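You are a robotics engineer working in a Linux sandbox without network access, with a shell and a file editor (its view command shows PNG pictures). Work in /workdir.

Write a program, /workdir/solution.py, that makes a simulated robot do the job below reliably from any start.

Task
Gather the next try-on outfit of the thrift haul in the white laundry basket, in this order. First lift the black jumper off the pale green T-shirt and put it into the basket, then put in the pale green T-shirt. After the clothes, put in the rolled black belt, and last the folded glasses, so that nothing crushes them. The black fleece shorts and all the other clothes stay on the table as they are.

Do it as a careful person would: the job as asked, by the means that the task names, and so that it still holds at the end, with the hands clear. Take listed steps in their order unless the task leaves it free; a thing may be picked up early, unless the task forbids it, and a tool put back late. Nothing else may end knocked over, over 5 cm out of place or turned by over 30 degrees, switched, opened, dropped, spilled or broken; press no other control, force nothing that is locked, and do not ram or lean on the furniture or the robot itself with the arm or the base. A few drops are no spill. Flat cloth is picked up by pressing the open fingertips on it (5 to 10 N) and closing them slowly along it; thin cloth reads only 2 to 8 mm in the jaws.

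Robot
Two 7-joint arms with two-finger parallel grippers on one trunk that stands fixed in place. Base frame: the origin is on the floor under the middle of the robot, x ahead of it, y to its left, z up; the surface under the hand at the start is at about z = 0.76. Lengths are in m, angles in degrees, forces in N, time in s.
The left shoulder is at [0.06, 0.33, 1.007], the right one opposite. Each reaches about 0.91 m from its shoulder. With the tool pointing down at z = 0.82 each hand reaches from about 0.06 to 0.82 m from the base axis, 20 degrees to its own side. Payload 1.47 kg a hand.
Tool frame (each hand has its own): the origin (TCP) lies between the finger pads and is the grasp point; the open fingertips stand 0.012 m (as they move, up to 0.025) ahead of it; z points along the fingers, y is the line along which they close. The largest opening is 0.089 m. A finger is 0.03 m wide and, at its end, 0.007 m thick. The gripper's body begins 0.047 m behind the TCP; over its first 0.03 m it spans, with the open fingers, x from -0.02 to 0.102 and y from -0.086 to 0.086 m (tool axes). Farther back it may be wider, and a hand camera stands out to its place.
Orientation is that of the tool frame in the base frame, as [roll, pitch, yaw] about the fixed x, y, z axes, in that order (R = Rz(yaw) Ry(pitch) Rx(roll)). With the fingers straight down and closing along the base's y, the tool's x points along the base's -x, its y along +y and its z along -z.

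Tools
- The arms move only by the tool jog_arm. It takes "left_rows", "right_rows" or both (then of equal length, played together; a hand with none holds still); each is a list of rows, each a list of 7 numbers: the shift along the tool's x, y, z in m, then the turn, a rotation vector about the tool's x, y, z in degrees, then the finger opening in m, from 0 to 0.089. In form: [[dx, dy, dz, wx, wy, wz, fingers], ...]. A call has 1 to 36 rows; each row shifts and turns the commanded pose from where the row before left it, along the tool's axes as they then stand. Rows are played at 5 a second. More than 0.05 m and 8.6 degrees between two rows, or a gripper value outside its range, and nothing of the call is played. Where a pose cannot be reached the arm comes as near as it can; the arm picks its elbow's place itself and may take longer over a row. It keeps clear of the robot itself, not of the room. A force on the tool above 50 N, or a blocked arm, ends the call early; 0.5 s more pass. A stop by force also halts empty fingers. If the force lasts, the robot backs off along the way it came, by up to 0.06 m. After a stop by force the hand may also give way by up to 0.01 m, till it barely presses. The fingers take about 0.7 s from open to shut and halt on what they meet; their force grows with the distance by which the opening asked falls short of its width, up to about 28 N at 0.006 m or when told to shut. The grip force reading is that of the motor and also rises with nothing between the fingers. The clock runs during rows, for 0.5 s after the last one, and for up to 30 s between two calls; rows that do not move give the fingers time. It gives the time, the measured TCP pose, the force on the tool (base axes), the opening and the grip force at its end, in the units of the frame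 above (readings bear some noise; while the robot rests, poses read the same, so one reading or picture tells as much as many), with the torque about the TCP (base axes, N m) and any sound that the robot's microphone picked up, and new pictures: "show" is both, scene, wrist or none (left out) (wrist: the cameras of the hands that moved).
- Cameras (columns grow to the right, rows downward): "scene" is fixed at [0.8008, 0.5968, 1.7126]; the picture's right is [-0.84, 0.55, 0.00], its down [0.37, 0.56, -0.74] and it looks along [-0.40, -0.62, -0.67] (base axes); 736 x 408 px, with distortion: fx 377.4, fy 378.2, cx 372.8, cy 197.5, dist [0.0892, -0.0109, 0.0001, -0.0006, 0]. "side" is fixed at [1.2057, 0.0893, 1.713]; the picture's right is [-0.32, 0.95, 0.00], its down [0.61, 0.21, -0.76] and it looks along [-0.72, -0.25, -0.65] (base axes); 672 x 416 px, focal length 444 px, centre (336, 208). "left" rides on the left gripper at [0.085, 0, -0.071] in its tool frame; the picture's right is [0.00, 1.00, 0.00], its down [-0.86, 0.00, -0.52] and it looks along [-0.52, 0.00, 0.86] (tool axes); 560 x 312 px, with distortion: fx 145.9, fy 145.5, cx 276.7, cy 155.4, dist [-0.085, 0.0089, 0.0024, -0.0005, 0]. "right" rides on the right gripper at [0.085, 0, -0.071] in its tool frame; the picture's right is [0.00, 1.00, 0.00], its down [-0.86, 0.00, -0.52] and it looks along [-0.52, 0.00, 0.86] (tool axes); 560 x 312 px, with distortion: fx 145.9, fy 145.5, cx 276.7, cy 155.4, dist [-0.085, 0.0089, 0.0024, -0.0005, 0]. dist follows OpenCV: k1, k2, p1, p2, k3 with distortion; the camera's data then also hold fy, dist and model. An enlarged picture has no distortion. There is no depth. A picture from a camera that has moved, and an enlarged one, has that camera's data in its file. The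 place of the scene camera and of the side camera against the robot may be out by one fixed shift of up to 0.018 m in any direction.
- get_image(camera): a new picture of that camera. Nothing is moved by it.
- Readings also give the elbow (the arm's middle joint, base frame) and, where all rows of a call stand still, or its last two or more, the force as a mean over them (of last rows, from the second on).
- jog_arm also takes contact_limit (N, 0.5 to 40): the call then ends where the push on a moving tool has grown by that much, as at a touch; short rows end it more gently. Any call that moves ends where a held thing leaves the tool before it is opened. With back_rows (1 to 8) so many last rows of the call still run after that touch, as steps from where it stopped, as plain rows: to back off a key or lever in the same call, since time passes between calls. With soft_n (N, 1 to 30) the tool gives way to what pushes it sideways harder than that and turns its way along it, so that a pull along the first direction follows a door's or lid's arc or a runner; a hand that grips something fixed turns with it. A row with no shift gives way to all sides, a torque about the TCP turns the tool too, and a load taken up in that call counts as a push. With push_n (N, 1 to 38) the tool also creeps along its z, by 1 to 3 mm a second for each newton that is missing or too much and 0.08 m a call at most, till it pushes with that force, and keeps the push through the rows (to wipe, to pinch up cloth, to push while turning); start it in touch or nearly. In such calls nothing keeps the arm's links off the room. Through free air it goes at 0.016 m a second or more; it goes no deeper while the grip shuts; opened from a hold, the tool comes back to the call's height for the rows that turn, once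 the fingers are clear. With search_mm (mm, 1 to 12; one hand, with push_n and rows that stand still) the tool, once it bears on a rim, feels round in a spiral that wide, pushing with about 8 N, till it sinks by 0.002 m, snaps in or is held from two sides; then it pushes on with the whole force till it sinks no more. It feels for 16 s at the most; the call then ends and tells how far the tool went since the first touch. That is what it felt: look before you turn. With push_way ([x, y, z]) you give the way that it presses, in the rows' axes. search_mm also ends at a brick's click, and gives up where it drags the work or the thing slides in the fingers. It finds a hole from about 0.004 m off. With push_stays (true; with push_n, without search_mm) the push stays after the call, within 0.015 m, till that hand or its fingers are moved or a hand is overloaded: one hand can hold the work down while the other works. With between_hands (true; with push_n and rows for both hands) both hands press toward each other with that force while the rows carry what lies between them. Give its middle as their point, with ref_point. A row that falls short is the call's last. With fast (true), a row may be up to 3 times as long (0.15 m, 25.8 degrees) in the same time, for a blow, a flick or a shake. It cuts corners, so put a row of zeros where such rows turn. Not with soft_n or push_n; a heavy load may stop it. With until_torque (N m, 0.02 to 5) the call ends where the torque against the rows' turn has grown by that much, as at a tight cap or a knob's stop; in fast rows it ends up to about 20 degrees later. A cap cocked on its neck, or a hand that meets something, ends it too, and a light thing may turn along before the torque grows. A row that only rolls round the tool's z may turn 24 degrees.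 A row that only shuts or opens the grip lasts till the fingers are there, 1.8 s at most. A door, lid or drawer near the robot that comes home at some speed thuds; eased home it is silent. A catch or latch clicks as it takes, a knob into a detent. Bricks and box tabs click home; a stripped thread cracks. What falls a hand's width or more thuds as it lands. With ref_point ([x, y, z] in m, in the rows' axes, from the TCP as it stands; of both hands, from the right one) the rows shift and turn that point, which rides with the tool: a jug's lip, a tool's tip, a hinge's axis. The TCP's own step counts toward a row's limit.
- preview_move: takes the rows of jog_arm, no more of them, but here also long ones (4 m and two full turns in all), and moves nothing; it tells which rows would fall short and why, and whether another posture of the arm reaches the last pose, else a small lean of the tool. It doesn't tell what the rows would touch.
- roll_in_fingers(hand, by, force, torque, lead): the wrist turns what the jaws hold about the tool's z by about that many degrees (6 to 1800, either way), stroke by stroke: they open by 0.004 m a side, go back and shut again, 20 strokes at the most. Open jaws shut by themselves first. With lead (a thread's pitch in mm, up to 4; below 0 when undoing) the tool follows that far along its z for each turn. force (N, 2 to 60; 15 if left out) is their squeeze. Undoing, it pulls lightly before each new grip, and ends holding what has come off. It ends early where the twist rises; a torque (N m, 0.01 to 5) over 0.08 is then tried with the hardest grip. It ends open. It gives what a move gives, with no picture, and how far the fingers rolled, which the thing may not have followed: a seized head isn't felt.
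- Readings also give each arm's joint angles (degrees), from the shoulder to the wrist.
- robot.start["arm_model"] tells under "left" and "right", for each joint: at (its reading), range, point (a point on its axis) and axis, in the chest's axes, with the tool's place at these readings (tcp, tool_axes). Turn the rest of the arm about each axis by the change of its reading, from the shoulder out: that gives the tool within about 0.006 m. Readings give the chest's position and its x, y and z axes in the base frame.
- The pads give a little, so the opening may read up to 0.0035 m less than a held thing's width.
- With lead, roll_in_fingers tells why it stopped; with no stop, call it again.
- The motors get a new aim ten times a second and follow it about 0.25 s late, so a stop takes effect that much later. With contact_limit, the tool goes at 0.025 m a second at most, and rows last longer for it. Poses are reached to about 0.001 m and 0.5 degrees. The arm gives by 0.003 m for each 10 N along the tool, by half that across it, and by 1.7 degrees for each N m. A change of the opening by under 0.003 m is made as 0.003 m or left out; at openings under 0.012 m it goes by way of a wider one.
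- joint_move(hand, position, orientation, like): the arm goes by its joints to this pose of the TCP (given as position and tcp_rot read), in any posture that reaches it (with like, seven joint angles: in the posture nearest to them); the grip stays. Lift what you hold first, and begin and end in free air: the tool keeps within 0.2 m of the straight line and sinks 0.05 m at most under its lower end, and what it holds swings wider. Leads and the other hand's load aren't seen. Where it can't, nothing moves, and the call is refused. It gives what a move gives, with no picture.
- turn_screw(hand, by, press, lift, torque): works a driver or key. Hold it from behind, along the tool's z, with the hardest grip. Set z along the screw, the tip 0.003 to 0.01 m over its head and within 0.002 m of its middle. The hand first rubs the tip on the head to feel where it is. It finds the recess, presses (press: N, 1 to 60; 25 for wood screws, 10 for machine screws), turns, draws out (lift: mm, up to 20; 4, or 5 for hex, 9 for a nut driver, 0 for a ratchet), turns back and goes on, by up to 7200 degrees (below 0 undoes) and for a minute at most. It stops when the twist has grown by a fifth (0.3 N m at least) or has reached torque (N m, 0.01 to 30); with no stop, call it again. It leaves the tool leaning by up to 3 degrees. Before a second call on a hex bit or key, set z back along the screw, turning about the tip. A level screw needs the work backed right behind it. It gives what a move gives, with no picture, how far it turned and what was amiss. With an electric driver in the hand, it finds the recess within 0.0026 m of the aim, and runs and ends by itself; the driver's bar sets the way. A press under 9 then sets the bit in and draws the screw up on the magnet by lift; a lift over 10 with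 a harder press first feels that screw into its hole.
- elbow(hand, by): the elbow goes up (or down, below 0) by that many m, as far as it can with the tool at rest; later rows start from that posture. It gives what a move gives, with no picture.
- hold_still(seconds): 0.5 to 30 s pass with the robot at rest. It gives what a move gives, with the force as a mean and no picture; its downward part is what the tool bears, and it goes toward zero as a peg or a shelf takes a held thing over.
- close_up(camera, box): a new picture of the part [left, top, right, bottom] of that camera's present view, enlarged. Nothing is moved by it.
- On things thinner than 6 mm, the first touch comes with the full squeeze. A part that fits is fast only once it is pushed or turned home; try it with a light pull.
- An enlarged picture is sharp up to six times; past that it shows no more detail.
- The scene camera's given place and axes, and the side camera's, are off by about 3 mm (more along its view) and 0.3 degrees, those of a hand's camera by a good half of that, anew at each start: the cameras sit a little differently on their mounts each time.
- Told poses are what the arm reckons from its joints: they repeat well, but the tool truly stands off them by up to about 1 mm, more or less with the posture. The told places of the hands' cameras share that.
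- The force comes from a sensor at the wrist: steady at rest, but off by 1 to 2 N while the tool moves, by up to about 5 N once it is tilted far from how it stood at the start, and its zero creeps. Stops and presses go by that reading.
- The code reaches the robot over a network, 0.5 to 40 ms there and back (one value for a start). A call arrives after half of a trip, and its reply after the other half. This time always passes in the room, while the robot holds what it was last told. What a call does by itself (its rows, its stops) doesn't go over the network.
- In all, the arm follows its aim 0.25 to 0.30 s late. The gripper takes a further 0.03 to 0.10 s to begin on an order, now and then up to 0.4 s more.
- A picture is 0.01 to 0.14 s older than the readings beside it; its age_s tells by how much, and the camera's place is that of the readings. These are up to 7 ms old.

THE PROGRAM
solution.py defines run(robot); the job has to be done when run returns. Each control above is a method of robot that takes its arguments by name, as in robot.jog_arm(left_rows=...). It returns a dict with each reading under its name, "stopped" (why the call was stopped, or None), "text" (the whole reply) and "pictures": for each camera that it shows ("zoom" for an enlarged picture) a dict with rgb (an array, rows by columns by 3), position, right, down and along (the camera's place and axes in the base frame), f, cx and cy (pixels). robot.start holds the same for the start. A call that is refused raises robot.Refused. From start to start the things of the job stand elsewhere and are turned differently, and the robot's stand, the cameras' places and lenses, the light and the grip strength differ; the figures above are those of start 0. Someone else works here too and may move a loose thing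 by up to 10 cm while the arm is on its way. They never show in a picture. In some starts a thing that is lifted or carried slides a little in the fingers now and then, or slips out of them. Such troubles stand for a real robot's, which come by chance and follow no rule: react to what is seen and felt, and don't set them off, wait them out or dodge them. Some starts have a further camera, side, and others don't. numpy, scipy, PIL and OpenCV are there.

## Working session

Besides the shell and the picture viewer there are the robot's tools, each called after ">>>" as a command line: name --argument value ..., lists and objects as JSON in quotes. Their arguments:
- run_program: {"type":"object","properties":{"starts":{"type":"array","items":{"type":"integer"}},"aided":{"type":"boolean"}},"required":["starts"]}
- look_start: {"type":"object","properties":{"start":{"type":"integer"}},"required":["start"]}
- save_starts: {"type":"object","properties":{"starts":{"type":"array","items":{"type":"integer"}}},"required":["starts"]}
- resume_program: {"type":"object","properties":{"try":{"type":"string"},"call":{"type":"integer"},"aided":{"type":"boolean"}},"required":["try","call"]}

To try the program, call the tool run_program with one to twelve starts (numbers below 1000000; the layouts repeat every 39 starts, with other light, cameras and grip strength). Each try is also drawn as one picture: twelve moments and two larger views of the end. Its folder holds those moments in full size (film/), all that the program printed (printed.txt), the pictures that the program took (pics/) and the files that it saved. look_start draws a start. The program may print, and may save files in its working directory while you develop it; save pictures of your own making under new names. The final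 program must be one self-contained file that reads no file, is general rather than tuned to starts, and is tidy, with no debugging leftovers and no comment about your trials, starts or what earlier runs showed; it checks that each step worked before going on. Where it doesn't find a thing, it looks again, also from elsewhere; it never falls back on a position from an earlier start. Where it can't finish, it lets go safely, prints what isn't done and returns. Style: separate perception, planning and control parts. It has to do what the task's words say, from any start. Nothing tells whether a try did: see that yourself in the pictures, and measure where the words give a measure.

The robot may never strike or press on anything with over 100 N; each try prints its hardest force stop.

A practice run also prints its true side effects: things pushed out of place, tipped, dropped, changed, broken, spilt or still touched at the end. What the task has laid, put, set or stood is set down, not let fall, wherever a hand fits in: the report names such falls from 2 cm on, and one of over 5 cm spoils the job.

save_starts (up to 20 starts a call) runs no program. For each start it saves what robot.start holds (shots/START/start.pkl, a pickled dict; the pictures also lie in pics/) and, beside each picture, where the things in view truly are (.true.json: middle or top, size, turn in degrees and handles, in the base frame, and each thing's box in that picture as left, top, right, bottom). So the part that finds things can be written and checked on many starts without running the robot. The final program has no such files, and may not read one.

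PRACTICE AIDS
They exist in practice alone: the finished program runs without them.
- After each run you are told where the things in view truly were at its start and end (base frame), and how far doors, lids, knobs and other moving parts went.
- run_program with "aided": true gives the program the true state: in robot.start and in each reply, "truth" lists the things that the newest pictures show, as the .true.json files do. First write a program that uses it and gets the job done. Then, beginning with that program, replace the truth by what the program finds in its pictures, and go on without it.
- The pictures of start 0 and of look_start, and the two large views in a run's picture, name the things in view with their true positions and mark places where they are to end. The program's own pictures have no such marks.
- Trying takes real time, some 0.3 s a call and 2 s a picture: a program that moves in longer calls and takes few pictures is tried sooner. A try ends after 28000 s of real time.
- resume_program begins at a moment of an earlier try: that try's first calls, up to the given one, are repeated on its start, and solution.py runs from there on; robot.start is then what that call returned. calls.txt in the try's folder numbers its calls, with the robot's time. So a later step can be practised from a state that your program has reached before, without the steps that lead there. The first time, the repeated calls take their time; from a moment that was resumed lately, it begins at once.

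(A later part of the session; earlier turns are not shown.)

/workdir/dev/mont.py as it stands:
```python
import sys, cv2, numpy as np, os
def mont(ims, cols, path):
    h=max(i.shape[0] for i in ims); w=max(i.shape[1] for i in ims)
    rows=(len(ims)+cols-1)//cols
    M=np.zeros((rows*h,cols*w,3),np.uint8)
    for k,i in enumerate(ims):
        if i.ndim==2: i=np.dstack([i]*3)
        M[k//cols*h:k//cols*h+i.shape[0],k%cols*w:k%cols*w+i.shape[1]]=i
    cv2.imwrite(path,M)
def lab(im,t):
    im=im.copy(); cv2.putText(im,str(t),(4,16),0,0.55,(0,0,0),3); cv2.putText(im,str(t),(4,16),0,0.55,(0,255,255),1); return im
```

View /workdir/out/m_scene.png

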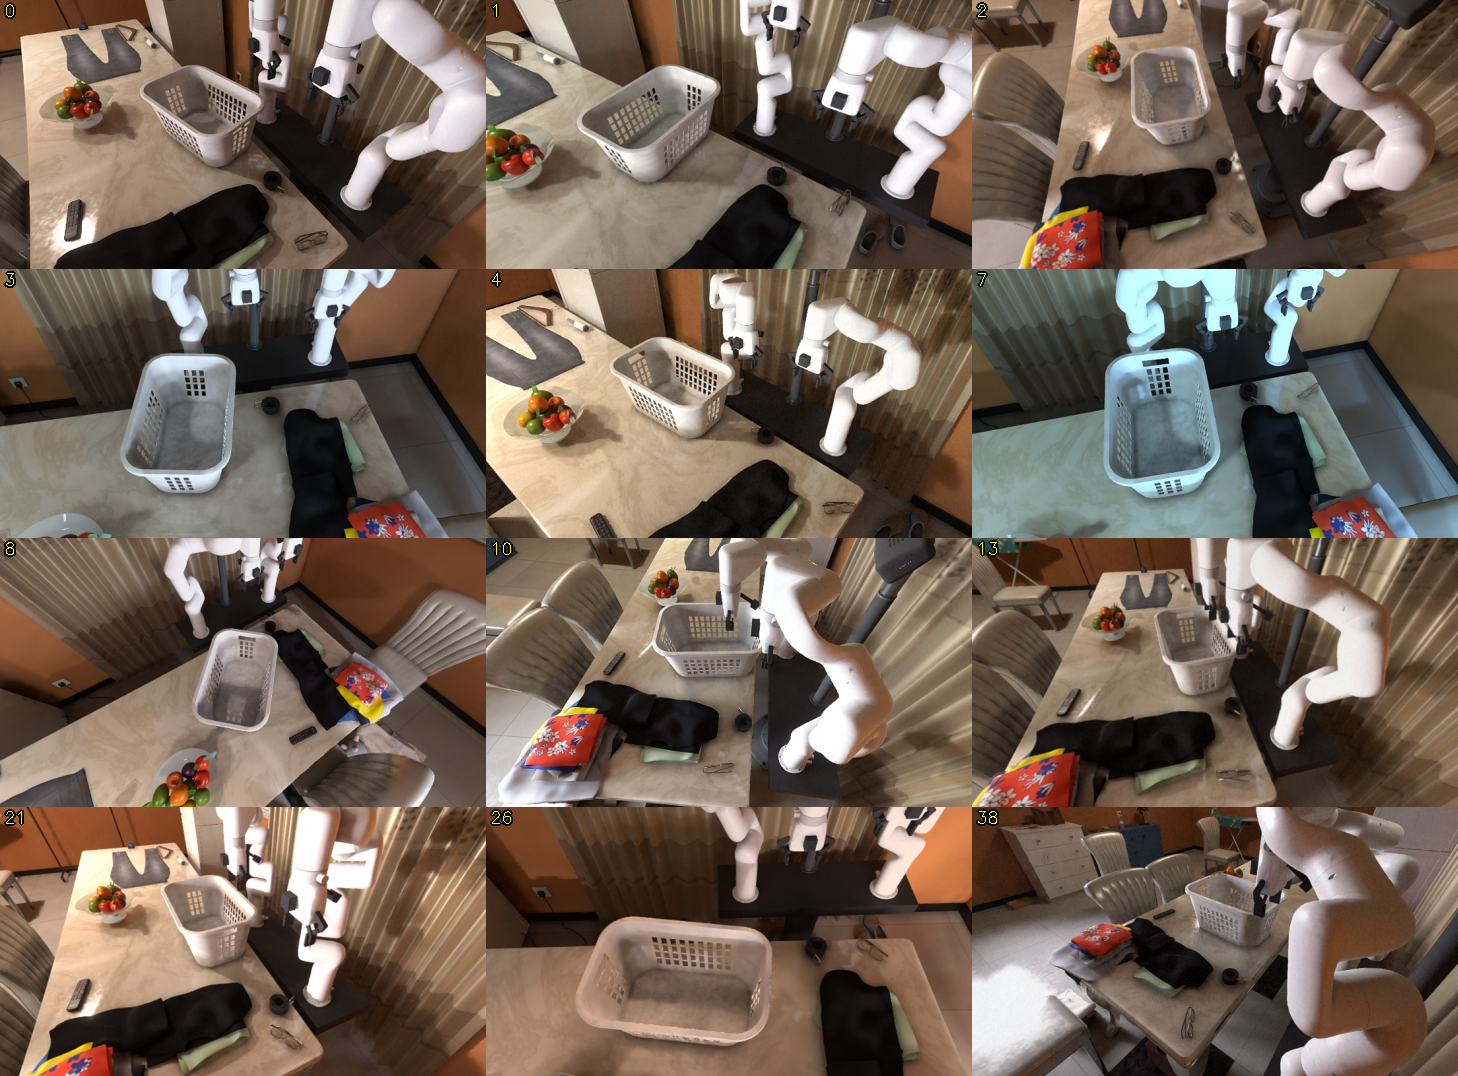

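View /workdir/out/m_side.png

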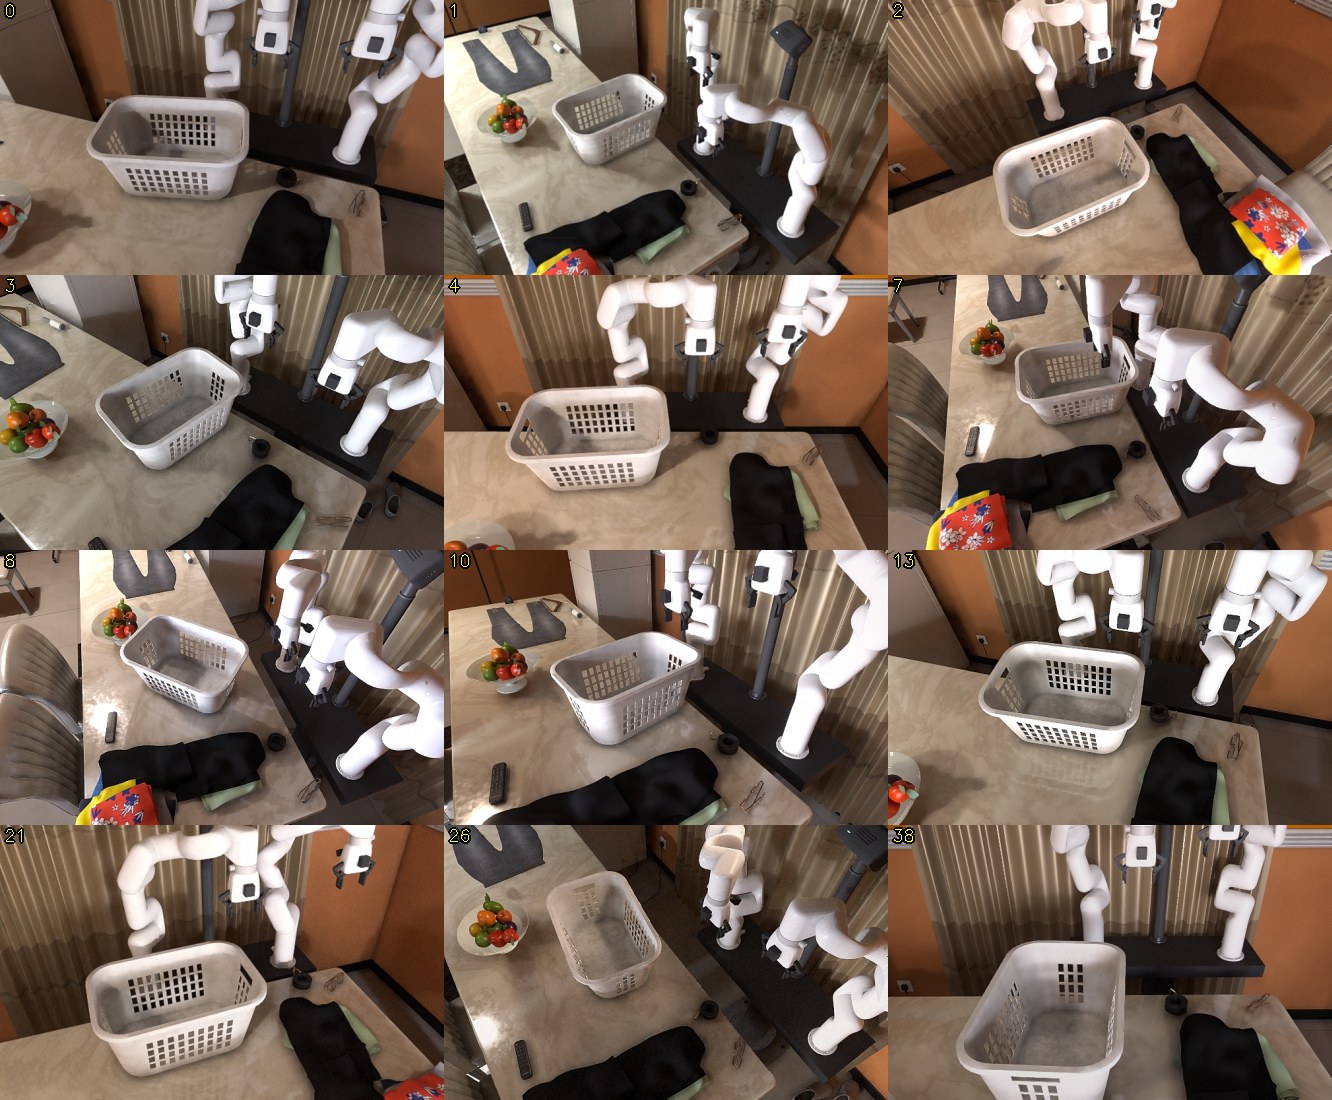

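```bash
cd /workdir
cat > dev/base.py <<'E'
import numpy as np, cv2, pickle
from scipy.spatial.transform import Rotation as Rot

def rot_of(rpy): return Rot.from_euler('xyz', rpy, degrees=True).as_matrix()
def down(yaw=0., lean=0., lean_dir=None):
    R = Rot.from_euler('z', yaw, degrees=True).as_matrix() @ np.diag([-1., 1., -1.])
    if lean:
        d = np.radians(yaw if lean_dir is None else lean_dir)
        R = Rot.from_rotvec(np.radians(lean) * np.array([np.sin(d), -np.cos(d), 0])).as_matrix() @ R
    return R

class Ctl:
    def __init__(s, robot):
        s.r = robot; s.st = robot.start
        s.grip = {h: min(0.089, robot.start[h + '_opening']) for h in ('left', 'right')}
        s.n = 0
    def pose(s, h): return np.array(s.st[h + '_position']), rot_of(s.st[h + '_tcp_rot'])
    def rows(s, h, way, step=0.045, turn=8.0):
        p, R = s.pose(h); rows = []
        for q, Q in way:
            q = np.array(q, float); Q = R if Q is None else Q
            rv = Rot.from_matrix(R.T @ Q).as_rotvec()
            n = max(1, int(np.ceil(max(np.linalg.norm(q - p) / step, np.degrees(np.linalg.norm(rv)) / turn))))
            d = (q - p) / n; dR = Rot.from_rotvec(rv / n).as_matrix()
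            for _ in range(n):
                rows.append([*map(float, R.T @ d), *map(float, np.degrees(rv / n)), s.grip[h]]); R = R @ dR
            p = q
        return rows
    def jog(s, h, rows, **k):
        for i in range(0, len(rows), 36):
            s.st = s.r.jog_arm(**{h + '_rows': rows[i:i + 36]}, **k)
            if s.st['stopped']: print('STOP', s.st['stopped']); break
        return s.st
    def move(s, h, p, R=None, step=0.045, **k): return s.jog(h, s.rows(h, [(p, R)], step), **k)
    def show(s, h, tag=''):
        st = s.st
        print(tag, h, 't', st['clock'], st[h + '_position'], st[h + '_tcp_rot'], 'F', st[h + '_wrist_force'], 'o', st[h + '_opening'], 'g', st[h + '_grasp_force'], st[h+'_joint angles'])
    def save(s, name, reply):
        pickle.dump({k: v for k, v in reply.items()}, open(f'{name}.pkl', 'wb'))
E
cat dev/base.py > solution.py; cat >> solution.py <<'E'

def run(robot):
    c = Ctl(robot)
    T = {t['name']: t for t in robot.start['truth']}
    print(robot.start['truth'])
    j = np.array(T['black jumper']['centre'])
    r = c.move('right', [0.3, -0.35, 1.3], down(0)); print(r['text']); print(r.keys())
    r = c.move('left', [j[0] - 0.05, j[1], 1.12], down(0, -20), show='both'); print(r['text']); print(r['pictures'].keys())
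    r = robot.close_up(camera='left', box=[180, 20, 380, 220]); print(r['text']); print({k: v for k, v in r['pictures']['zoom'].items() if k != 'rgb'}, r['pictures']['zoom']['rgb'].shape)
    r = c.move('left', [j[0] + 0.1, j[1], 1.0], down(0, -10), show='wrist')
    r = robot.close_up(camera='left', box=[140, 0, 420, 200]); print({k: v for k, v in r['pictures']['zoom'].items() if k != 'rgb'}, r['pictures']['zoom']['rgb'].shape)
    r = c.move('left', [j[0] + 0.1, j[1]+0.1, 0.9], down(-90, 0), show='wrist'); c.show('left')
    r = robot.close_up(camera='left', box=[140, 0, 420, 200])
    r = robot.preview_move(left_rows=[[0, -0.9, 0, 0, 0, 0, 0.08]]); print(r)
    r = robot.close_up(camera='scene', box=[0, 0, 736, 408]); print({k: v for k, v in r['pictures']['zoom'].items() if k != 'rgb'}, r['pictures']['zoom']['rgb'].shape)
    r = robot.close_up(camera='scene', box=[100, 200, 400, 408]); print({k: v for k, v in r['pictures']['zoom'].items() if k != 'rgb'}, r['pictures']['zoom']['rgb'].shape)
E
```

```text
(no output)
```

>>> run_program --starts '[0]' --aided true

```text
start 0: the program ran to its end; ended at 8 s after 10 calls; force stops 0; side effects: none; picture: runs/003_start0/film.png
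truly, at the start (base frame, m): black jumper middle [0.657, 0.122, 0.787], its own corners (two of the hem, then the upper outer ends) [[0.67, 0.183, 0.787], [0.651, 0.198, 0.788], [0.475, 0.215, 0.775], [0.867, 0.196, 0.767]], the middle of its top edge [0.676, 0.229, 0.789], 37% lying open; laundry basket middle [0.44, -0.367, 0.895], turned 105.0 degrees; pale green T-shirt middle [0.609, 0.18, 0.769], its own corners (two of the hem, then the upper outer ends) [[0.762, 0.118, 0.762], [0.766, 0.123, 0.763], [0.708, 0.113, 0.764], [0.705, 0.111, 0.766]], the middle of its top edge [0.725, 0.322, 0.781], 33% lying open; rolled belt middle [0.33, 0.101, 0.779], turned 90.0 degrees; folded glasses middle [0.373, 0.366, 0.781], turned 166.0 degrees
truly, at the end (base frame, m): black jumper middle [0.657, 0.122, 0.787], its own corners (two of the hem, then the upper outer ends) [[0.67, 0.183, 0.787], [0.651, 0.198, 0.788], [0.475, 0.215, 0.775], [0.867, 0.196, 0.767]], the middle of its top edge [0.676, 0.229, 0.789], 37% lying open; laundry basket middle [0.44, -0.367, 0.895], turned 105.0 degrees; pale green T-shirt middle [0.609, 0.18, 0.769], its own corners (two of the hem, then the upper outer ends) [[0.762, 0.118, 0.762], [0.766, 0.123, 0.763], [0.708, 0.113, 0.764], [0.705, 0.111, 0.766]], the middle of its top edge [0.725, 0.322, 0.781], 33% lying open; rolled belt middle [0.33, 0.101, 0.779], turned 90.0 degrees; folded glasses middle [0.373, 0.366, 0.781], turned 166.0 degrees; black fleece shorts middle [0.955, 0.055, 0.794], its own corners (two of the hem, then the upper outer ends) [[1.149, -0.076, 0.762], [1.147, -0.072, 0.767], [0.771, -0.006, 0.798], [0.774, -0.004, 0.773]], the middle of its top edge [0.757, 0.161, 0.802], 44% lying open
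[0.6296, 0.1788, 1.0523] [-176.8, -9.1, 145.1] F [-0.1, 0.2, 0.1] o 0.0888 g 0.0 [-10.7, 68.5, 112.3, 43.4, -85.7, 129.5, -175.0]
{'stopped': None, 'text': 'left hand would fall short: row 1 (row 1: the arm is stretched; short by 0.451 m and 1.0 degrees; no clear posture reaches the last pose from here)', 'left hand would fall short': 'row 1 (row 1: the arm is stretched; short by 0.451 m and 1.0 degrees; no clear posture reaches the last pose from here)', 'truth': [{'name': 'black jumper', 'centre': [0.657, 0.122, 0.787], 'corners': [[0.438, 0.056, 0.796], [0.866, 0.019, 0.776], [0.854, 0.242, 0.763], [0.49, 0.271, 0.794]], 'top_z': 0.83, 'own_corners': [[0.67, 0.183, 0.787], [0.651, 0.198, 0.788], [0.475, 0.215, 0.775], [0.867, 0.196, 0.767]], 'lies_open': 0.37, 'neck': [0.676, 0.229, 0.789]}, {'name': 'laundry basket', 'centre': [0.44, -0.367, 0.895], 'size': [0.58, 0.39, 0.27], 'yaw': 105.0, 'tilt': 0, 'foot_top_z': [0.76, 1.03], 'handles': [[0.511, -0.638, 1.015], [0.369, -0.095, 1.015]]}, {'name': 'pale green T-shirt', 'centre': [0.609, 0.18, 0.769], 'corners': [[0.49, 0.3, 0.771], [0.486, 0.063, 0.768], [0.762, 0.118, 0.762], [0.747, 0.321, 0.762]], 'top_z': 0.798, 'own_corners': [[0.762, 0.118, 0.762], [0.766, 0.123, 0.763], [0.708, 0.113, 0.764], [0.705, 0.111, 0.766]], 'lies_open': 0.33, 'neck': [0.725, 0.322, 0.781]}, {'name': 'rolled belt', 'centre': [0.33, 0.101, 0.779], 'size': [0.124, 0.086, 0.038], 'yaw': 90.0, 'tilt': 1, 'foot_top_z': [0.759, 0.798]}, {'name': 'folded glasses', 'centre': [0.373, 0.366, 0.781], 'size': [0.138, 0.05, 0.041], 'yaw': 166.0, 'tilt': 0, 'foot_top_z': [0.76, 0.801]}, {'name': 'black fleece shorts', 'centre': [0.955, 0.055, 0.794], 'corners': [[0.771, -0.006, 0.798], [1.149, -0.076, 0.762], [1.13, 0.141, 0.826], [0.757, 0.161, 0.802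]], 'top_z': 0.846, 'own_corners': [[1.149, -0.076, 0.762], [1.147, -0.072, 0.767], [0.771, -0.006, 0.798], [0.774, -0.004, 0.773]], 'lies_open': 0.44, 'neck': [0.757, 0.161, 0.802]}], 'pictures': {}}
{'position': array([0.8008, 0.5968, 1.7126]), 'right': array([-0.838 ,  0.5456,  0.    ]), 'down': array([ 0.3658,  0.5619, -0.742 ]), 'along': array([-0.4048, -0.6218, -0.6705]), 'f': 388.9, 'cx': 371.6, 'cy': 198.5, 'age_s': 0.056} (410, 736, 3)
{'position': array([0.8008, 0.5968, 1.7126]), 'right': array([-0.838 ,  0.5456,  0.    ]), 'down': array([ 0.3658,  0.5619, -0.742 ]), 'along': array([-0.4048, -0.6218, -0.6705]), 'f': 763.6, 'cx': 605.3, 'cy': -4.8, 'age_s': 0.096} (410, 736, 3)
```

```bash
cd /workdir; ls runs/003_start0 runs/003_start0/*/; cut -c1-400 runs/003_start0/printed.txt | head -70; cat runs/003_start0/calls.txt | cut -c1-200
```

```text
runs/003_start0:
calls.txt
film
film.png
pics
printed.txt
solution.py

runs/003_start0/film/:
00_0s.png
01_0s.png
02_0s.png
03_4s.png
04_4s.png
05_4s.png
06_4s.png
07_4s.png
08_4s.png
09_8s.png
10_8s.png
11_8s.png

runs/003_start0/pics/:
000_left.json
000_left.png
000_right.json
000_right.png
000_scene.json
000_scene.png
000_side.json
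000_side.png
002_left.json
002_left.png
002_scene.json
002_scene.png
003_zoom.json
003_zoom.png
004_left.json
004_left.png
005_zoom.json
005_zoom.png
006_left.json
006_left.png
007_zoom.json
007_zoom.png
009_zoom.json
009_zoom.png
010_zoom.json
010_zoom.png
[{'name': 'black jumper', 'centre': [0.657, 0.122, 0.787], 'corners': [[0.438, 0.056, 0.796], [0.866, 0.019, 0.776], [0.854, 0.242, 0.763], [0.49, 0.271, 0.794]], 'top_z': 0.83, 'own_corners': [[0.67, 0.183, 0.787], [0.651, 0.198, 0.788], [0.475, 0.215, 0.775], [0.867, 0.196, 0.767]], 'lies_open': 0.37, 'neck': [0.676, 0.229, 0.789]}, {'name': 'laundry basket', 'centre': [0.44, -0.367, 0.895], 'si
clock: 2.0
left_position: [0.3105, 0.2378, 1.2943]
left_tcp_rot: [-179.8, 0.0, 179.8]
left_wrist_force: [0.6, 0.6, 0.2]
left_ft_torque: [-0.07, 0.1, -0.01]
left_opening: 0.0888
left_grasp_force: 0.0
left_joint angles: [80.3, -29.8, -29.7, 80.2, -17.3, 124.9, -136.3]
left_elbow: [0.0679, 0.4392, 1.284]
right_position: [0.2999, -0.3503, 1.2994]
right_tcp_rot: [179.7, -0.2, -179.9]
right_wrist_force: [0.0, 0.3, -0.2]
right_ft_torque: [-0.03, -0.02, 0.0]
right_opening: 0.0888
right_grasp_force: 0.0
right_joint angles: [29.2, -27.7, -16.9, 81.9, -8.9, 124.6, -171.0]
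right_elbow: [-0.0131, -0.388, 1.29]
right joints allow a turn about the tool's z of: [360.0, -70.0]
chest position: [0.0, 0.0003, 1.007]
chest axes: [[1.0, 0.0, -0.0001], [0.0, 1.0, -0.0002], [0.0001, 0.0002, 1.0]]
dict_keys(['stopped', 'text', 'clock', 'left_position', 'left_tcp_rot', 'left_wrist_force', 'left_ft_torque', 'left_opening', 'left_grasp_force', 'left_joint angles', 'left_elbow', 'right_position', 'right_tcp_rot', 'right_wrist_force', 'right_ft_torque', 'right_opening', 'right_grasp_force', 'right_joint angles', 'right_elbow', "right joints allow a turn about the tool's z of", 'chest position', 
clock: 4.5
left_position: [0.5408, 0.1479, 1.1587]
left_tcp_rot: [-180.0, -15.4, 179.8]
left_wrist_force: [-0.1, 0.1, 0.2]
left_ft_torque: [-0.03, 0.0, -0.01]
left_opening: 0.0888
left_grasp_force: 0.1
left_joint angles: [28.0, 44.7, -49.0, 20.6, 41.6, 135.4, -167.8]
left_elbow: [0.2818, 0.2571, 1.1909]
left hand out of reach, approached as far as the arm can: row 8 (row 8: the arm is stretched; short by 0.041 m and 2.0 degrees)
right_position: [0.3002, -0.35, 1.2995]
right_tcp_rot: [179.8, -0.2, -180.0]
right_wrist_force: [-0.2, 0.0, 0.0]
right_ft_torque: [0.0, -0.01, 0.0]
right_opening: 0.0888
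right_grasp_force: 0.0
right_joint angles: [29.1, -27.6, -16.7, 81.8, -9.0, 124.6, -170.9]
right_elbow: [-0.0118, -0.3879, 1.2901]
left joints allow a turn about the tool's z of: [10.0, -340.0]
chest position: [-0.0001, 0.0001, 1.007]
chest axes: [[1.0, 0.0, 0.0001], [0.0, 1.0, 0.0001], [-0.0001, -0.0001, 1.0]]
dict_keys(['scene', 'left'])
1.38 times; it has an f, cx and cy of its own
{'position': array([0.4778, 0.1487, 1.2494]), 'right': array([ 1.3e-03,  1.0e+00, -1.0e-04]), 'down': array([ 0.9624, -0.0013,  0.2716]), 'along': array([ 2.716e-01, -4.000e-04, -9.624e-01]), 'f': 201.6, 'cx': 273.8, 'cy': 216.8, 'age_s': 0.037} (312, 560, 3)
{'position': array([0.4854, 0.1485, 1.2411]), 'right': array([ 1.0e-04,  1.0e+00, -1.2e-03]), 'down': array([9.613e-01, 2.000e-04, 2.755e-01]), 'along': array([ 0.2755, -0.0012, -0.9613]), 'f': 187.7, 'cx': 273.2, 'cy': 248.9, 'age_s': 0.026} (312, 560, 3)
 left t 8.0 [0.6296, 0.1788, 1.0523] [-176.8, -9.1, 145.1] F [-0.1, 0.2, 0.1] o 0.0888 g 0.0 [-10.7, 68.5, 112.3, 43.4, -85.7, 129.5, -175.0]
{'stopped': None, 'text': 'left hand would fall short: row 1 (row 1: the arm is stretched; short by 0.451 m and 1.0 degrees; no clear posture reaches the last pose from here)', 'left hand would fall short': 'row 1 (row 1: the arm is stretched; short by 0.451 m and 1.0 degrees; no clear posture reaches the last pose from here)', 'truth': [{'name': 'black jumper', 'centre': [0.657, 0.122, 0.787], 'c
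{'position': array([0.8008, 0.5968, 1.7126]), 'right': array([-0.838 ,  0.5456,  0.    ]), 'down': array([ 0.3658,  0.5619, -0.742 ]), 'along': array([-0.4048, -0.6218, -0.6705]), 'f': 388.9, 'cx': 371.6, 'cy': 198.5, 'age_s': 0.056} (410, 736, 3)
{'position': array([0.8008, 0.5968, 1.7126]), 'right': array([-0.838 ,  0.5456,  0.    ]), 'down': array([ 0.3658,  0.5619, -0.742 ]), 'along': array([-0.4048, -0.6218, -0.6705]), 'f': 763.6, 'cx': 605.3, 'cy': -4.8, 'age_s': 0.096} (410, 736, 3)
1 2.0 s jog_arm
2 4.5 s jog_arm
3 4.6 s close_up
4 5.7 s jog_arm
5 5.7 s close_up
6 8.0 s jog_arm
7 8.1 s close_up
8 8.1 s preview_move
9 8.2 s close_up
10 8.2 s close_up
```

```bash
cd /workdir; python3 - <<'E'
import sys; sys.path.insert(0,'dev')
from mont import *
d='runs/003_start0/pics/'
mont([lab(cv2.imread(d+n+'.png'),n) for n in ['002_left','003_zoom','005_zoom','007_zoom','006_left','010_zoom']],2,'out/a.png')
E
```

```text
(no output)
```

View /workdir/out/a.png

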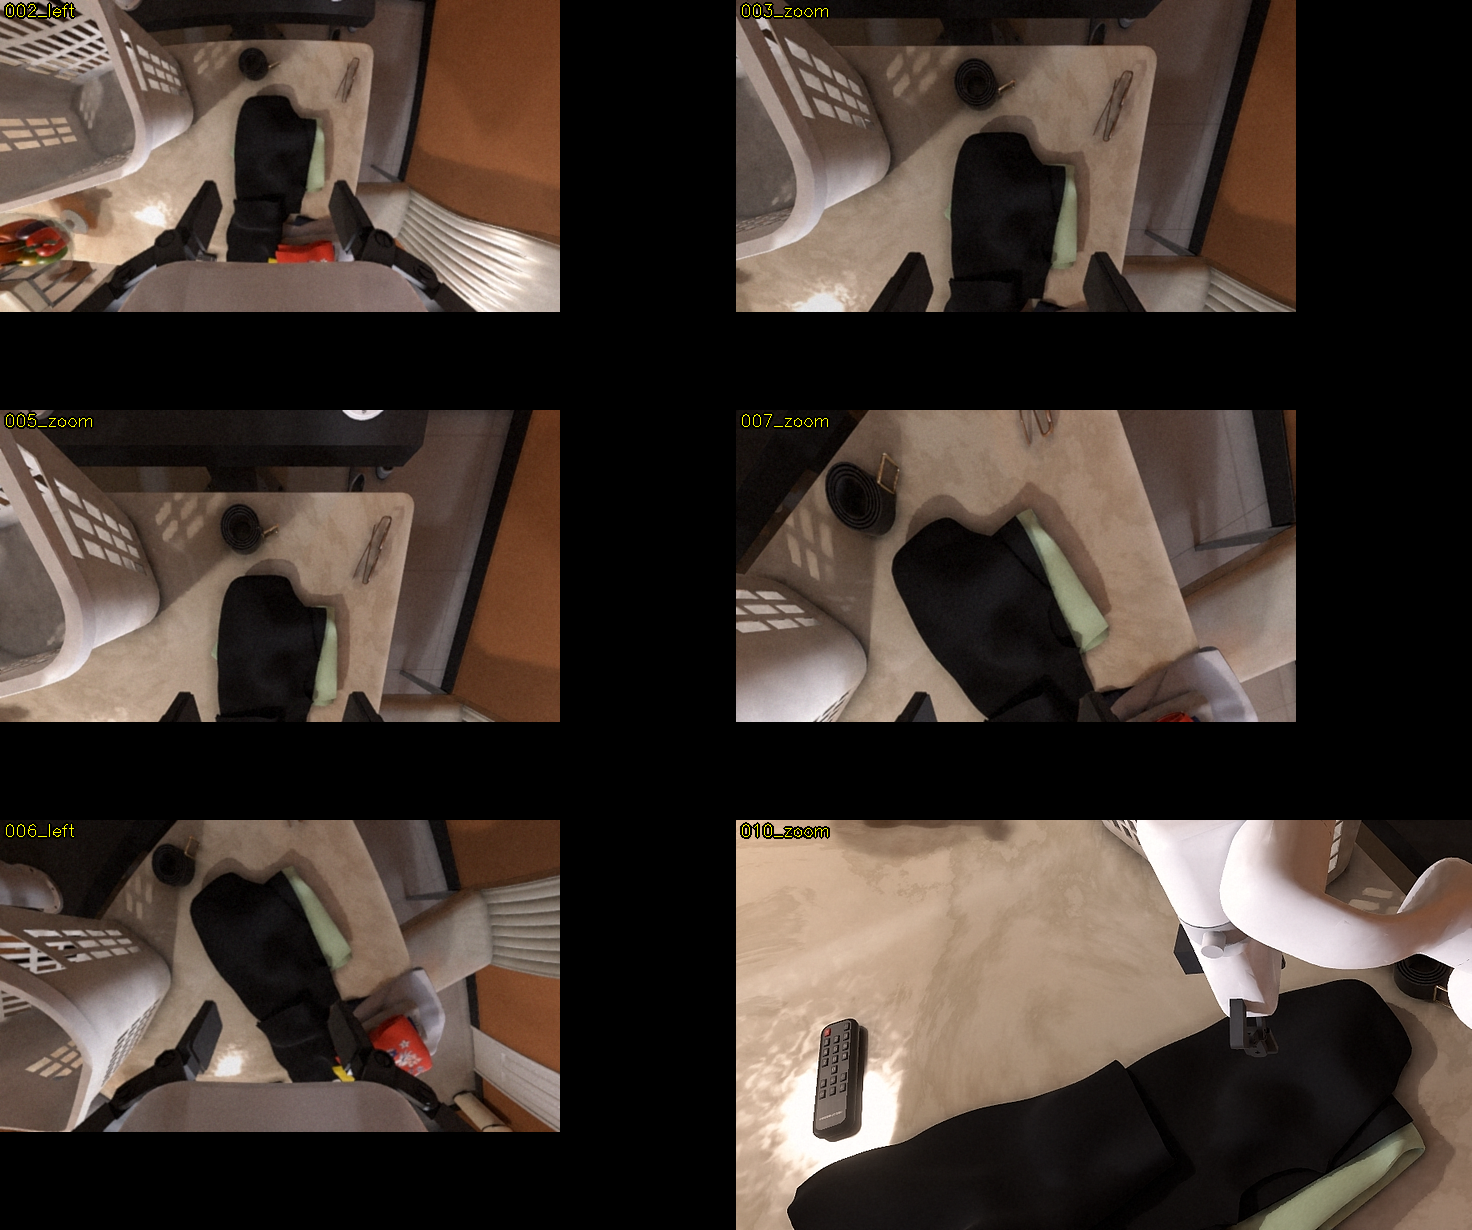

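```bash
cd /workdir; cat >> dev/base.py <<'E'

SH = {'left': np.array([0.06, 0.33, 1.007]), 'right': np.array([0.06, -0.33, 1.007])}
def rz(a): return Rot.from_euler('z', a, degrees=True).as_matrix()
def ry(a): return Rot.from_euler('y', a, degrees=True).as_matrix()
def az_of(h, p): return np.degrees(np.arctan2(p[1] - SH[h][1], p[0] - SH[h][0]))
def ori(h, p, lean, spin): return rz(az_of(h, p)) @ ry(-lean) @ rz(spin) @ np.diag([-1., 1., -1.])
def tr(st, names=('black jumper', 'pale green T-shirt', 'black fleece shorts', 'laundry basket')):
    for t in st.get('truth', []):
        if t['name'] in names: print('    ', t['name'], t['centre'], t.get('top_z'), t.get('lies_open'), t.get('own_corners'), t.get('yaw'))
E
cat dev/base.py > solution.py; cat >> solution.py <<'E'

def run(robot):
    c = Ctl(robot); h = 'left'
    T = {t['name']: t for t in robot.start['truth']}
    j = np.array(T['black jumper']['centre'])
    c.move('right', [0.2, -0.5, 1.35], down(-50))
    g = np.array([j[0] - 0.06, j[1], 0.87])
    R = down(0)
    c.move(h, [0.45, g[1] + 0.05, 1.1], down(10))
    c.move(h, g, R, show='both'); c.show(h)
    c.move(h, [g[0], g[1], 0.77], R, step=0.005, contact_limit=3); c.show(h, 'touch')
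    c.jog(h, [[0, 0, 0, 0, 0, 0, 0.089]] * 5, push_n=7, show='both'); c.show(h, 'press')
    c.jog(h, [[0, 0, 0, 0, 0, 0, float(o)] for o in np.linspace(0.085, 0, 15)] + [[0] * 7] * 3, push_n=7, show='both'); c.grip[h] = 0; c.show(h, 'closed'); print(c.st['text'])
    for z, lean, x in [(0.88, 0, 0.58), (1.0, 10, 0.55), (1.15, 30, 0.55), (1.3, 50, 0.55), (1.45, 70, 0.55), (1.6, 90, 0.55)]:
        p = [x, g[1], z]
        c.move(h, p, ori(h, p, lean, 25), step=0.02, show='scene'); c.show(h); tr(c.st)
        robot.get_image(camera='side')
E
```

```text
(no output)
```

>>> run_program --starts '[0]' --aided true

```text
start 0: the program ran to its end; ended at 31 s after 18 calls; force stops 0; side effects: jumper black is still touched; picture: runs/004_start0/film.png
truly, at the start (base frame, m): black jumper middle [0.657, 0.122, 0.787], its own corners (two of the hem, then the upper outer ends) [[0.67, 0.183, 0.787], [0.651, 0.198, 0.788], [0.475, 0.215, 0.775], [0.867, 0.196, 0.767]], the middle of its top edge [0.676, 0.229, 0.789], 37% lying open; laundry basket middle [0.44, -0.367, 0.895], turned 105.0 degrees; pale green T-shirt middle [0.609, 0.18, 0.769], its own corners (two of the hem, then the upper outer ends) [[0.762, 0.118, 0.762], [0.766, 0.123, 0.763], [0.708, 0.113, 0.764], [0.705, 0.111, 0.766]], the middle of its top edge [0.725, 0.322, 0.781], 33% lying open; rolled belt middle [0.33, 0.101, 0.779], turned 90.0 degrees; folded glasses middle [0.373, 0.366, 0.781], turned 166.0 degrees
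truly, at the end (base frame, m): black jumper middle [0.599, 0.087, 1.368], its own corners (two of the hem, then the upper outer ends) [[0.708, 0.044, 1.008], [0.582, 0.084, 1.441], [0.566, 0.191, 1.491], [0.644, 0.197, 1.329]], the middle of its top edge [0.57, 0.15, 1.47], 15% lying open; laundry basket middle [0.44, -0.367, 0.895], turned 105.0 degrees; pale green T-shirt middle [0.596, 0.182, 0.77], its own corners (two of the hem, then the upper outer ends) [[0.745, 0.124, 0.762], [0.745, 0.129, 0.785], [0.695, 0.118, 0.765], [0.694, 0.114, 0.767]], the middle of its top edge [0.708, 0.325, 0.781], 33% lying open; rolled belt middle [0.33, 0.101, 0.779], turned 90.0 degrees; folded glasses middle [0.373, 0.366, 0.781], turned 166.0 degrees
0.649, 0.194, 0.788], [0.587, 0.133, 0.827], [0.5, 0.209, 0.912], [0.751, 0.2, 0.785]] None
     laundry basket [0.44, -0.367, 0.895] None None None 105.0
     pale green T-shirt [0.596, 0.182, 0.77] 0.799 0.33 [[0.749, 0.122, 0.762], [0.752, 0.127, 0.764], [0.697, 0.116, 0.765], [0.693, 0.114, 0.767]] None
     black fleece shorts [0.95, 0.056, 0.791] 0.844 0.46 [[1.149, -0.076, 0.762], [1.147, -0.072, 0.767], [0.758, 0.001, 0.803], [0.754, 0.002, 0.779]] None
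 left t 24.2 [0.5499, 0.1223, 1.1507] [-166.2, 27.1, -174.3] F [0.5, 0.3, -2.5] o 0.0111 g 19.3 [56.6, -13.7, -29.6, 110.8, -10.7, 51.2, -147.3]
     black jumper [0.591, 0.123, 0.962] 1.152 0.17 [[0.613, 0.178, 0.85], [0.59, 0.133, 0.977], [0.523, 0.202, 1.048], [0.691, 0.197, 0.899]] None
     laundry basket [0.44, -0.367, 0.895] None None None 105.0
     pale green T-shirt [0.595, 0.181, 0.771] 0.801 0.32 [[0.709, 0.124, 0.785], [0.708, 0.137, 0.801], [0.694, 0.119, 0.764], [0.692, 0.116, 0.765]] None
 left t 26.5 [0.5488, 0.1215, 1.3001] [-153.3, 44.3, -167.4] F [0.8, 0.3, -2.5] o 0.0107 g 18.3 [54.4, -20.9, -24.2, 104.8, -16.9, 44.8, -144.2]
     black jumper [0.573, 0.108, 1.067] 1.3 0.15 [[0.575, 0.154, 0.779], [0.569, 0.108, 1.121], [0.534, 0.204, 1.199], [0.627, 0.203, 1.027]] None
     laundry basket [0.44, -0.367, 0.895] None None None 105.0
     pale green T-shirt [0.596, 0.181, 0.77] 0.801 0.33 [[0.745, 0.124, 0.762], [0.745, 0.129, 0.785], [0.695, 0.118, 0.765], [0.694, 0.114, 0.767]] None
 left t 28.7 [0.5509, 0.1224, 1.4498] [-130.6, 58.2, -148.9] F [0.8, 0.5, -3.0] o 0.0107 g 17.6 [53.4, -19.1, -22.6, 92.3, -18.9, 36.1, -143.1]
     black jumper [0.586, 0.097, 1.21] 1.448 0.15 [[0.69, 0.062, 0.845], [0.572, 0.095, 1.279], [0.549, 0.201, 1.348], [0.644, 0.211, 1.172]] None
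     laundry basket [0.44, -0.367, 0.895] None None None 105.0
     pale green T-shirt [0.596, 0.182, 0.77] 0.801 0.33 [[0.745, 0.124, 0.762], [0.745, 0.129, 0.785], [0.695, 0.118, 0.765], [0.694, 0.114, 0.767]] None
 left t 30.9 [0.5494, 0.1209, 1.5995] [-90.3, 65.3, -113.2] F [0.5, 0.6, -2.1] o 0.0105 g 16.5 [55.1, -9.1, -26.6, 71.8, -12.9, 26.7, -147.8]
     black jumper [0.599, 0.087, 1.368] 1.605 0.15 [[0.707, 0.044, 1.009], [0.583, 0.083, 1.441], [0.564, 0.191, 1.492], [0.646, 0.199, 1.33]] None
     laundry basket [0.44, -0.367, 0.895] None None None 105.0
     pale green T-shirt [0.596, 0.182, 0.77] 0.801 0.33 [[0.745, 0.124, 0.762], [0.745, 0.129, 0.785], [0.695, 0.118, 0.765], [0.694, 0.114, 0.767]] None
```

```bash
cd /workdir; cut -c1-250 runs/004_start0/printed.txt | head -32
```

```text
 left t 7.3 [0.5976, 0.1202, 0.8713] [179.9, 0.0, -179.7] F [0.4, -0.1, 0.4] o 0.0888 g 0.0 [55.8, 32.6, -41.8, 97.7, 24.6, 59.2, -174.0]
STOP stopped in row 15 (left hand): the force on the tool changed by as much as was asked; the commanded pose now lies on the row's line, as far along as the tool got
touch left t 10.9 [0.5979, 0.1211, 0.8091] [179.8, 0.1, -179.7] F [-0.3, 0.0, 2.7] o 0.0888 g 0.3 [45.0, 34.4, -27.6, 100.9, 19.9, 49.5, -171.1]
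press left t 12.5 [0.598, 0.1218, 0.8063] [180.0, 0.4, -179.9] F [-2.3, 0.7, 5.6] o 0.0892 g 0.4 [44.8, 34.5, -27.3, 101.3, 20.1, 48.7, -171.6]
closed left t 18.6 [0.5995, 0.1201, 0.8192] [-179.6, 0.8, 179.8] F [1.2, -0.8, 7.2] o 0.0141 g 27.1 [44.7, 33.1, -27.2, 101.2, 19.2, 49.5, -171.3]
clock: 18.6
left_position: [0.5995, 0.1201, 0.8192]
left_tcp_rot: [-179.6, 0.8, 179.8]
left_wrist_force: [1.2, -0.8, 7.2]
left_mean force: [-0.16, 1.34, 8.45]
left_ft_torque: [-0.03, -0.01, -0.05]
left_opening: 0.0141
left_grasp_force: 27.1
left_joint angles: [44.7, 33.1, -27.2, 101.2, 19.2, 49.5, -171.3]
left_elbow: [0.2179, 0.2069, 1.227]
right_position: [0.2009, -0.4998, 1.3499]
right_tcp_rot: [180.0, 0.0, 130.1]
right_wrist_force: [0.1, 0.1, 0.1]
right_mean force: [0.02, 0.04, 0.0]
right_ft_torque: [-0.03, 0.01, -0.01]
right_opening: 0.0888
right_grasp_force: 0.0
right_joint angles: [18.9, -26.3, -29.1, 62.6, -19.2, 139.1, -152.5]
right_elbow: [-0.0161, -0.383, 1.29]
left joints allow a turn about the tool's z of: [50.0, -360.0]
chest position: [-0.0001, -0.0, 1.007]
chest axes: [[1.0, 0.0, 0.0001], [0.0, 1.0, 0.0001], [-0.0001, -0.0001, 1.0]]
 left t 20.0 [0.5782, 0.1232, 0.8743] [179.6, -0.5, -177.0] F [1.3, -0.3, -1.1] o 0.0115 g 20.0 [47.3, 25.3, -29.3, 102.7, 14.4, 56.4, -164.8]
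     black jumper [0.647, 0.123, 0.794] 0.888 0.36 [[0.663, 0.183, 0.787], [0.633, 0.193, 0.787], [0.492, 0.209, 0.801], [0.855, 0.199, 0.773]] None
     laundry basket [0.44, -0.367, 0.895] None None None 105.0
     pale green T-shirt [0.602, 0.178, 0.769] 0.798 0.33 [[0.757, 0.12, 0.762], [0.76, 0.124, 0.764], [0.704, 0.114, 0.765], [0.7, 0.112, 0.766]] None
     black fleece shorts [0.95, 0.055, 0.794] 0.846 0.46 [[1.149, -0.076, 0.762], [1.147, -0.072, 0.767], [0.755, 0.0, 0.794], [0.759, 0.003, 0.769]] None
```

View /workdir/runs/004_start0/film.png

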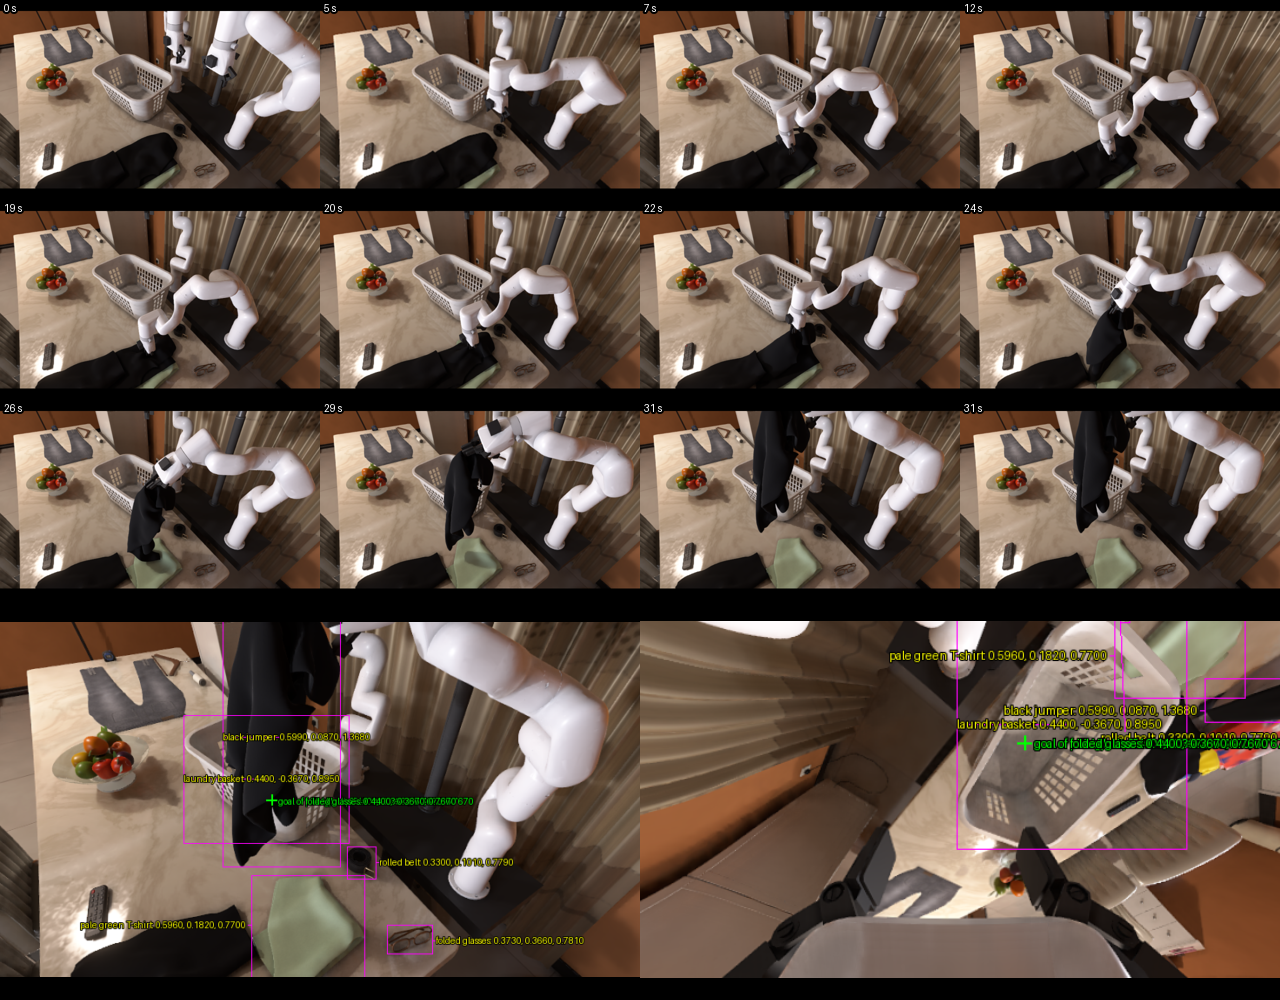

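```bash
cd /workdir; ls runs/004_start0/pics | grep png | tr '\n' ' '; python3 - <<'E'
import sys; sys.path.insert(0,'dev')
from mont import *
import glob
d='runs/004_start0/pics/'
fs=sorted(glob.glob(d+'*_side.png'))[2:]+[d+'017_scene.png']+sorted(glob.glob(d+'*_left.png'))[1:4]
mont([lab(cv2.resize(cv2.imread(n),(500,300)),n[-14:]) for n in fs],3,'out/a.png')
E
```

```text
000_left.png 000_right.png 000_scene.png 000_side.png 004_left.png 004_scene.png 006_left.png 006_scene.png 007_left.png 007_scene.png 008_scene.png 009_side.png 010_scene.png 011_side.png 012_scene.png 013_side.png 014_scene.png 015_side.png 016_scene.png 017_side.png 018_scene.png 019_side.png [ WARN:0@0.049] global loadsave.cpp:275 findDecoder imread_('runs/004_start0/pics/017_scene.png'): can't open/read file: check file path/integrity
Traceback (most recent call last):
  File "<stdin>", line 6, in <module>
cv2.error: OpenCV(4.12.0) /io/opencv/modules/imgproc/src/resize.cpp:4208: error: (-215:Assertion failed) !ssize.empty() in function 'resize'
```

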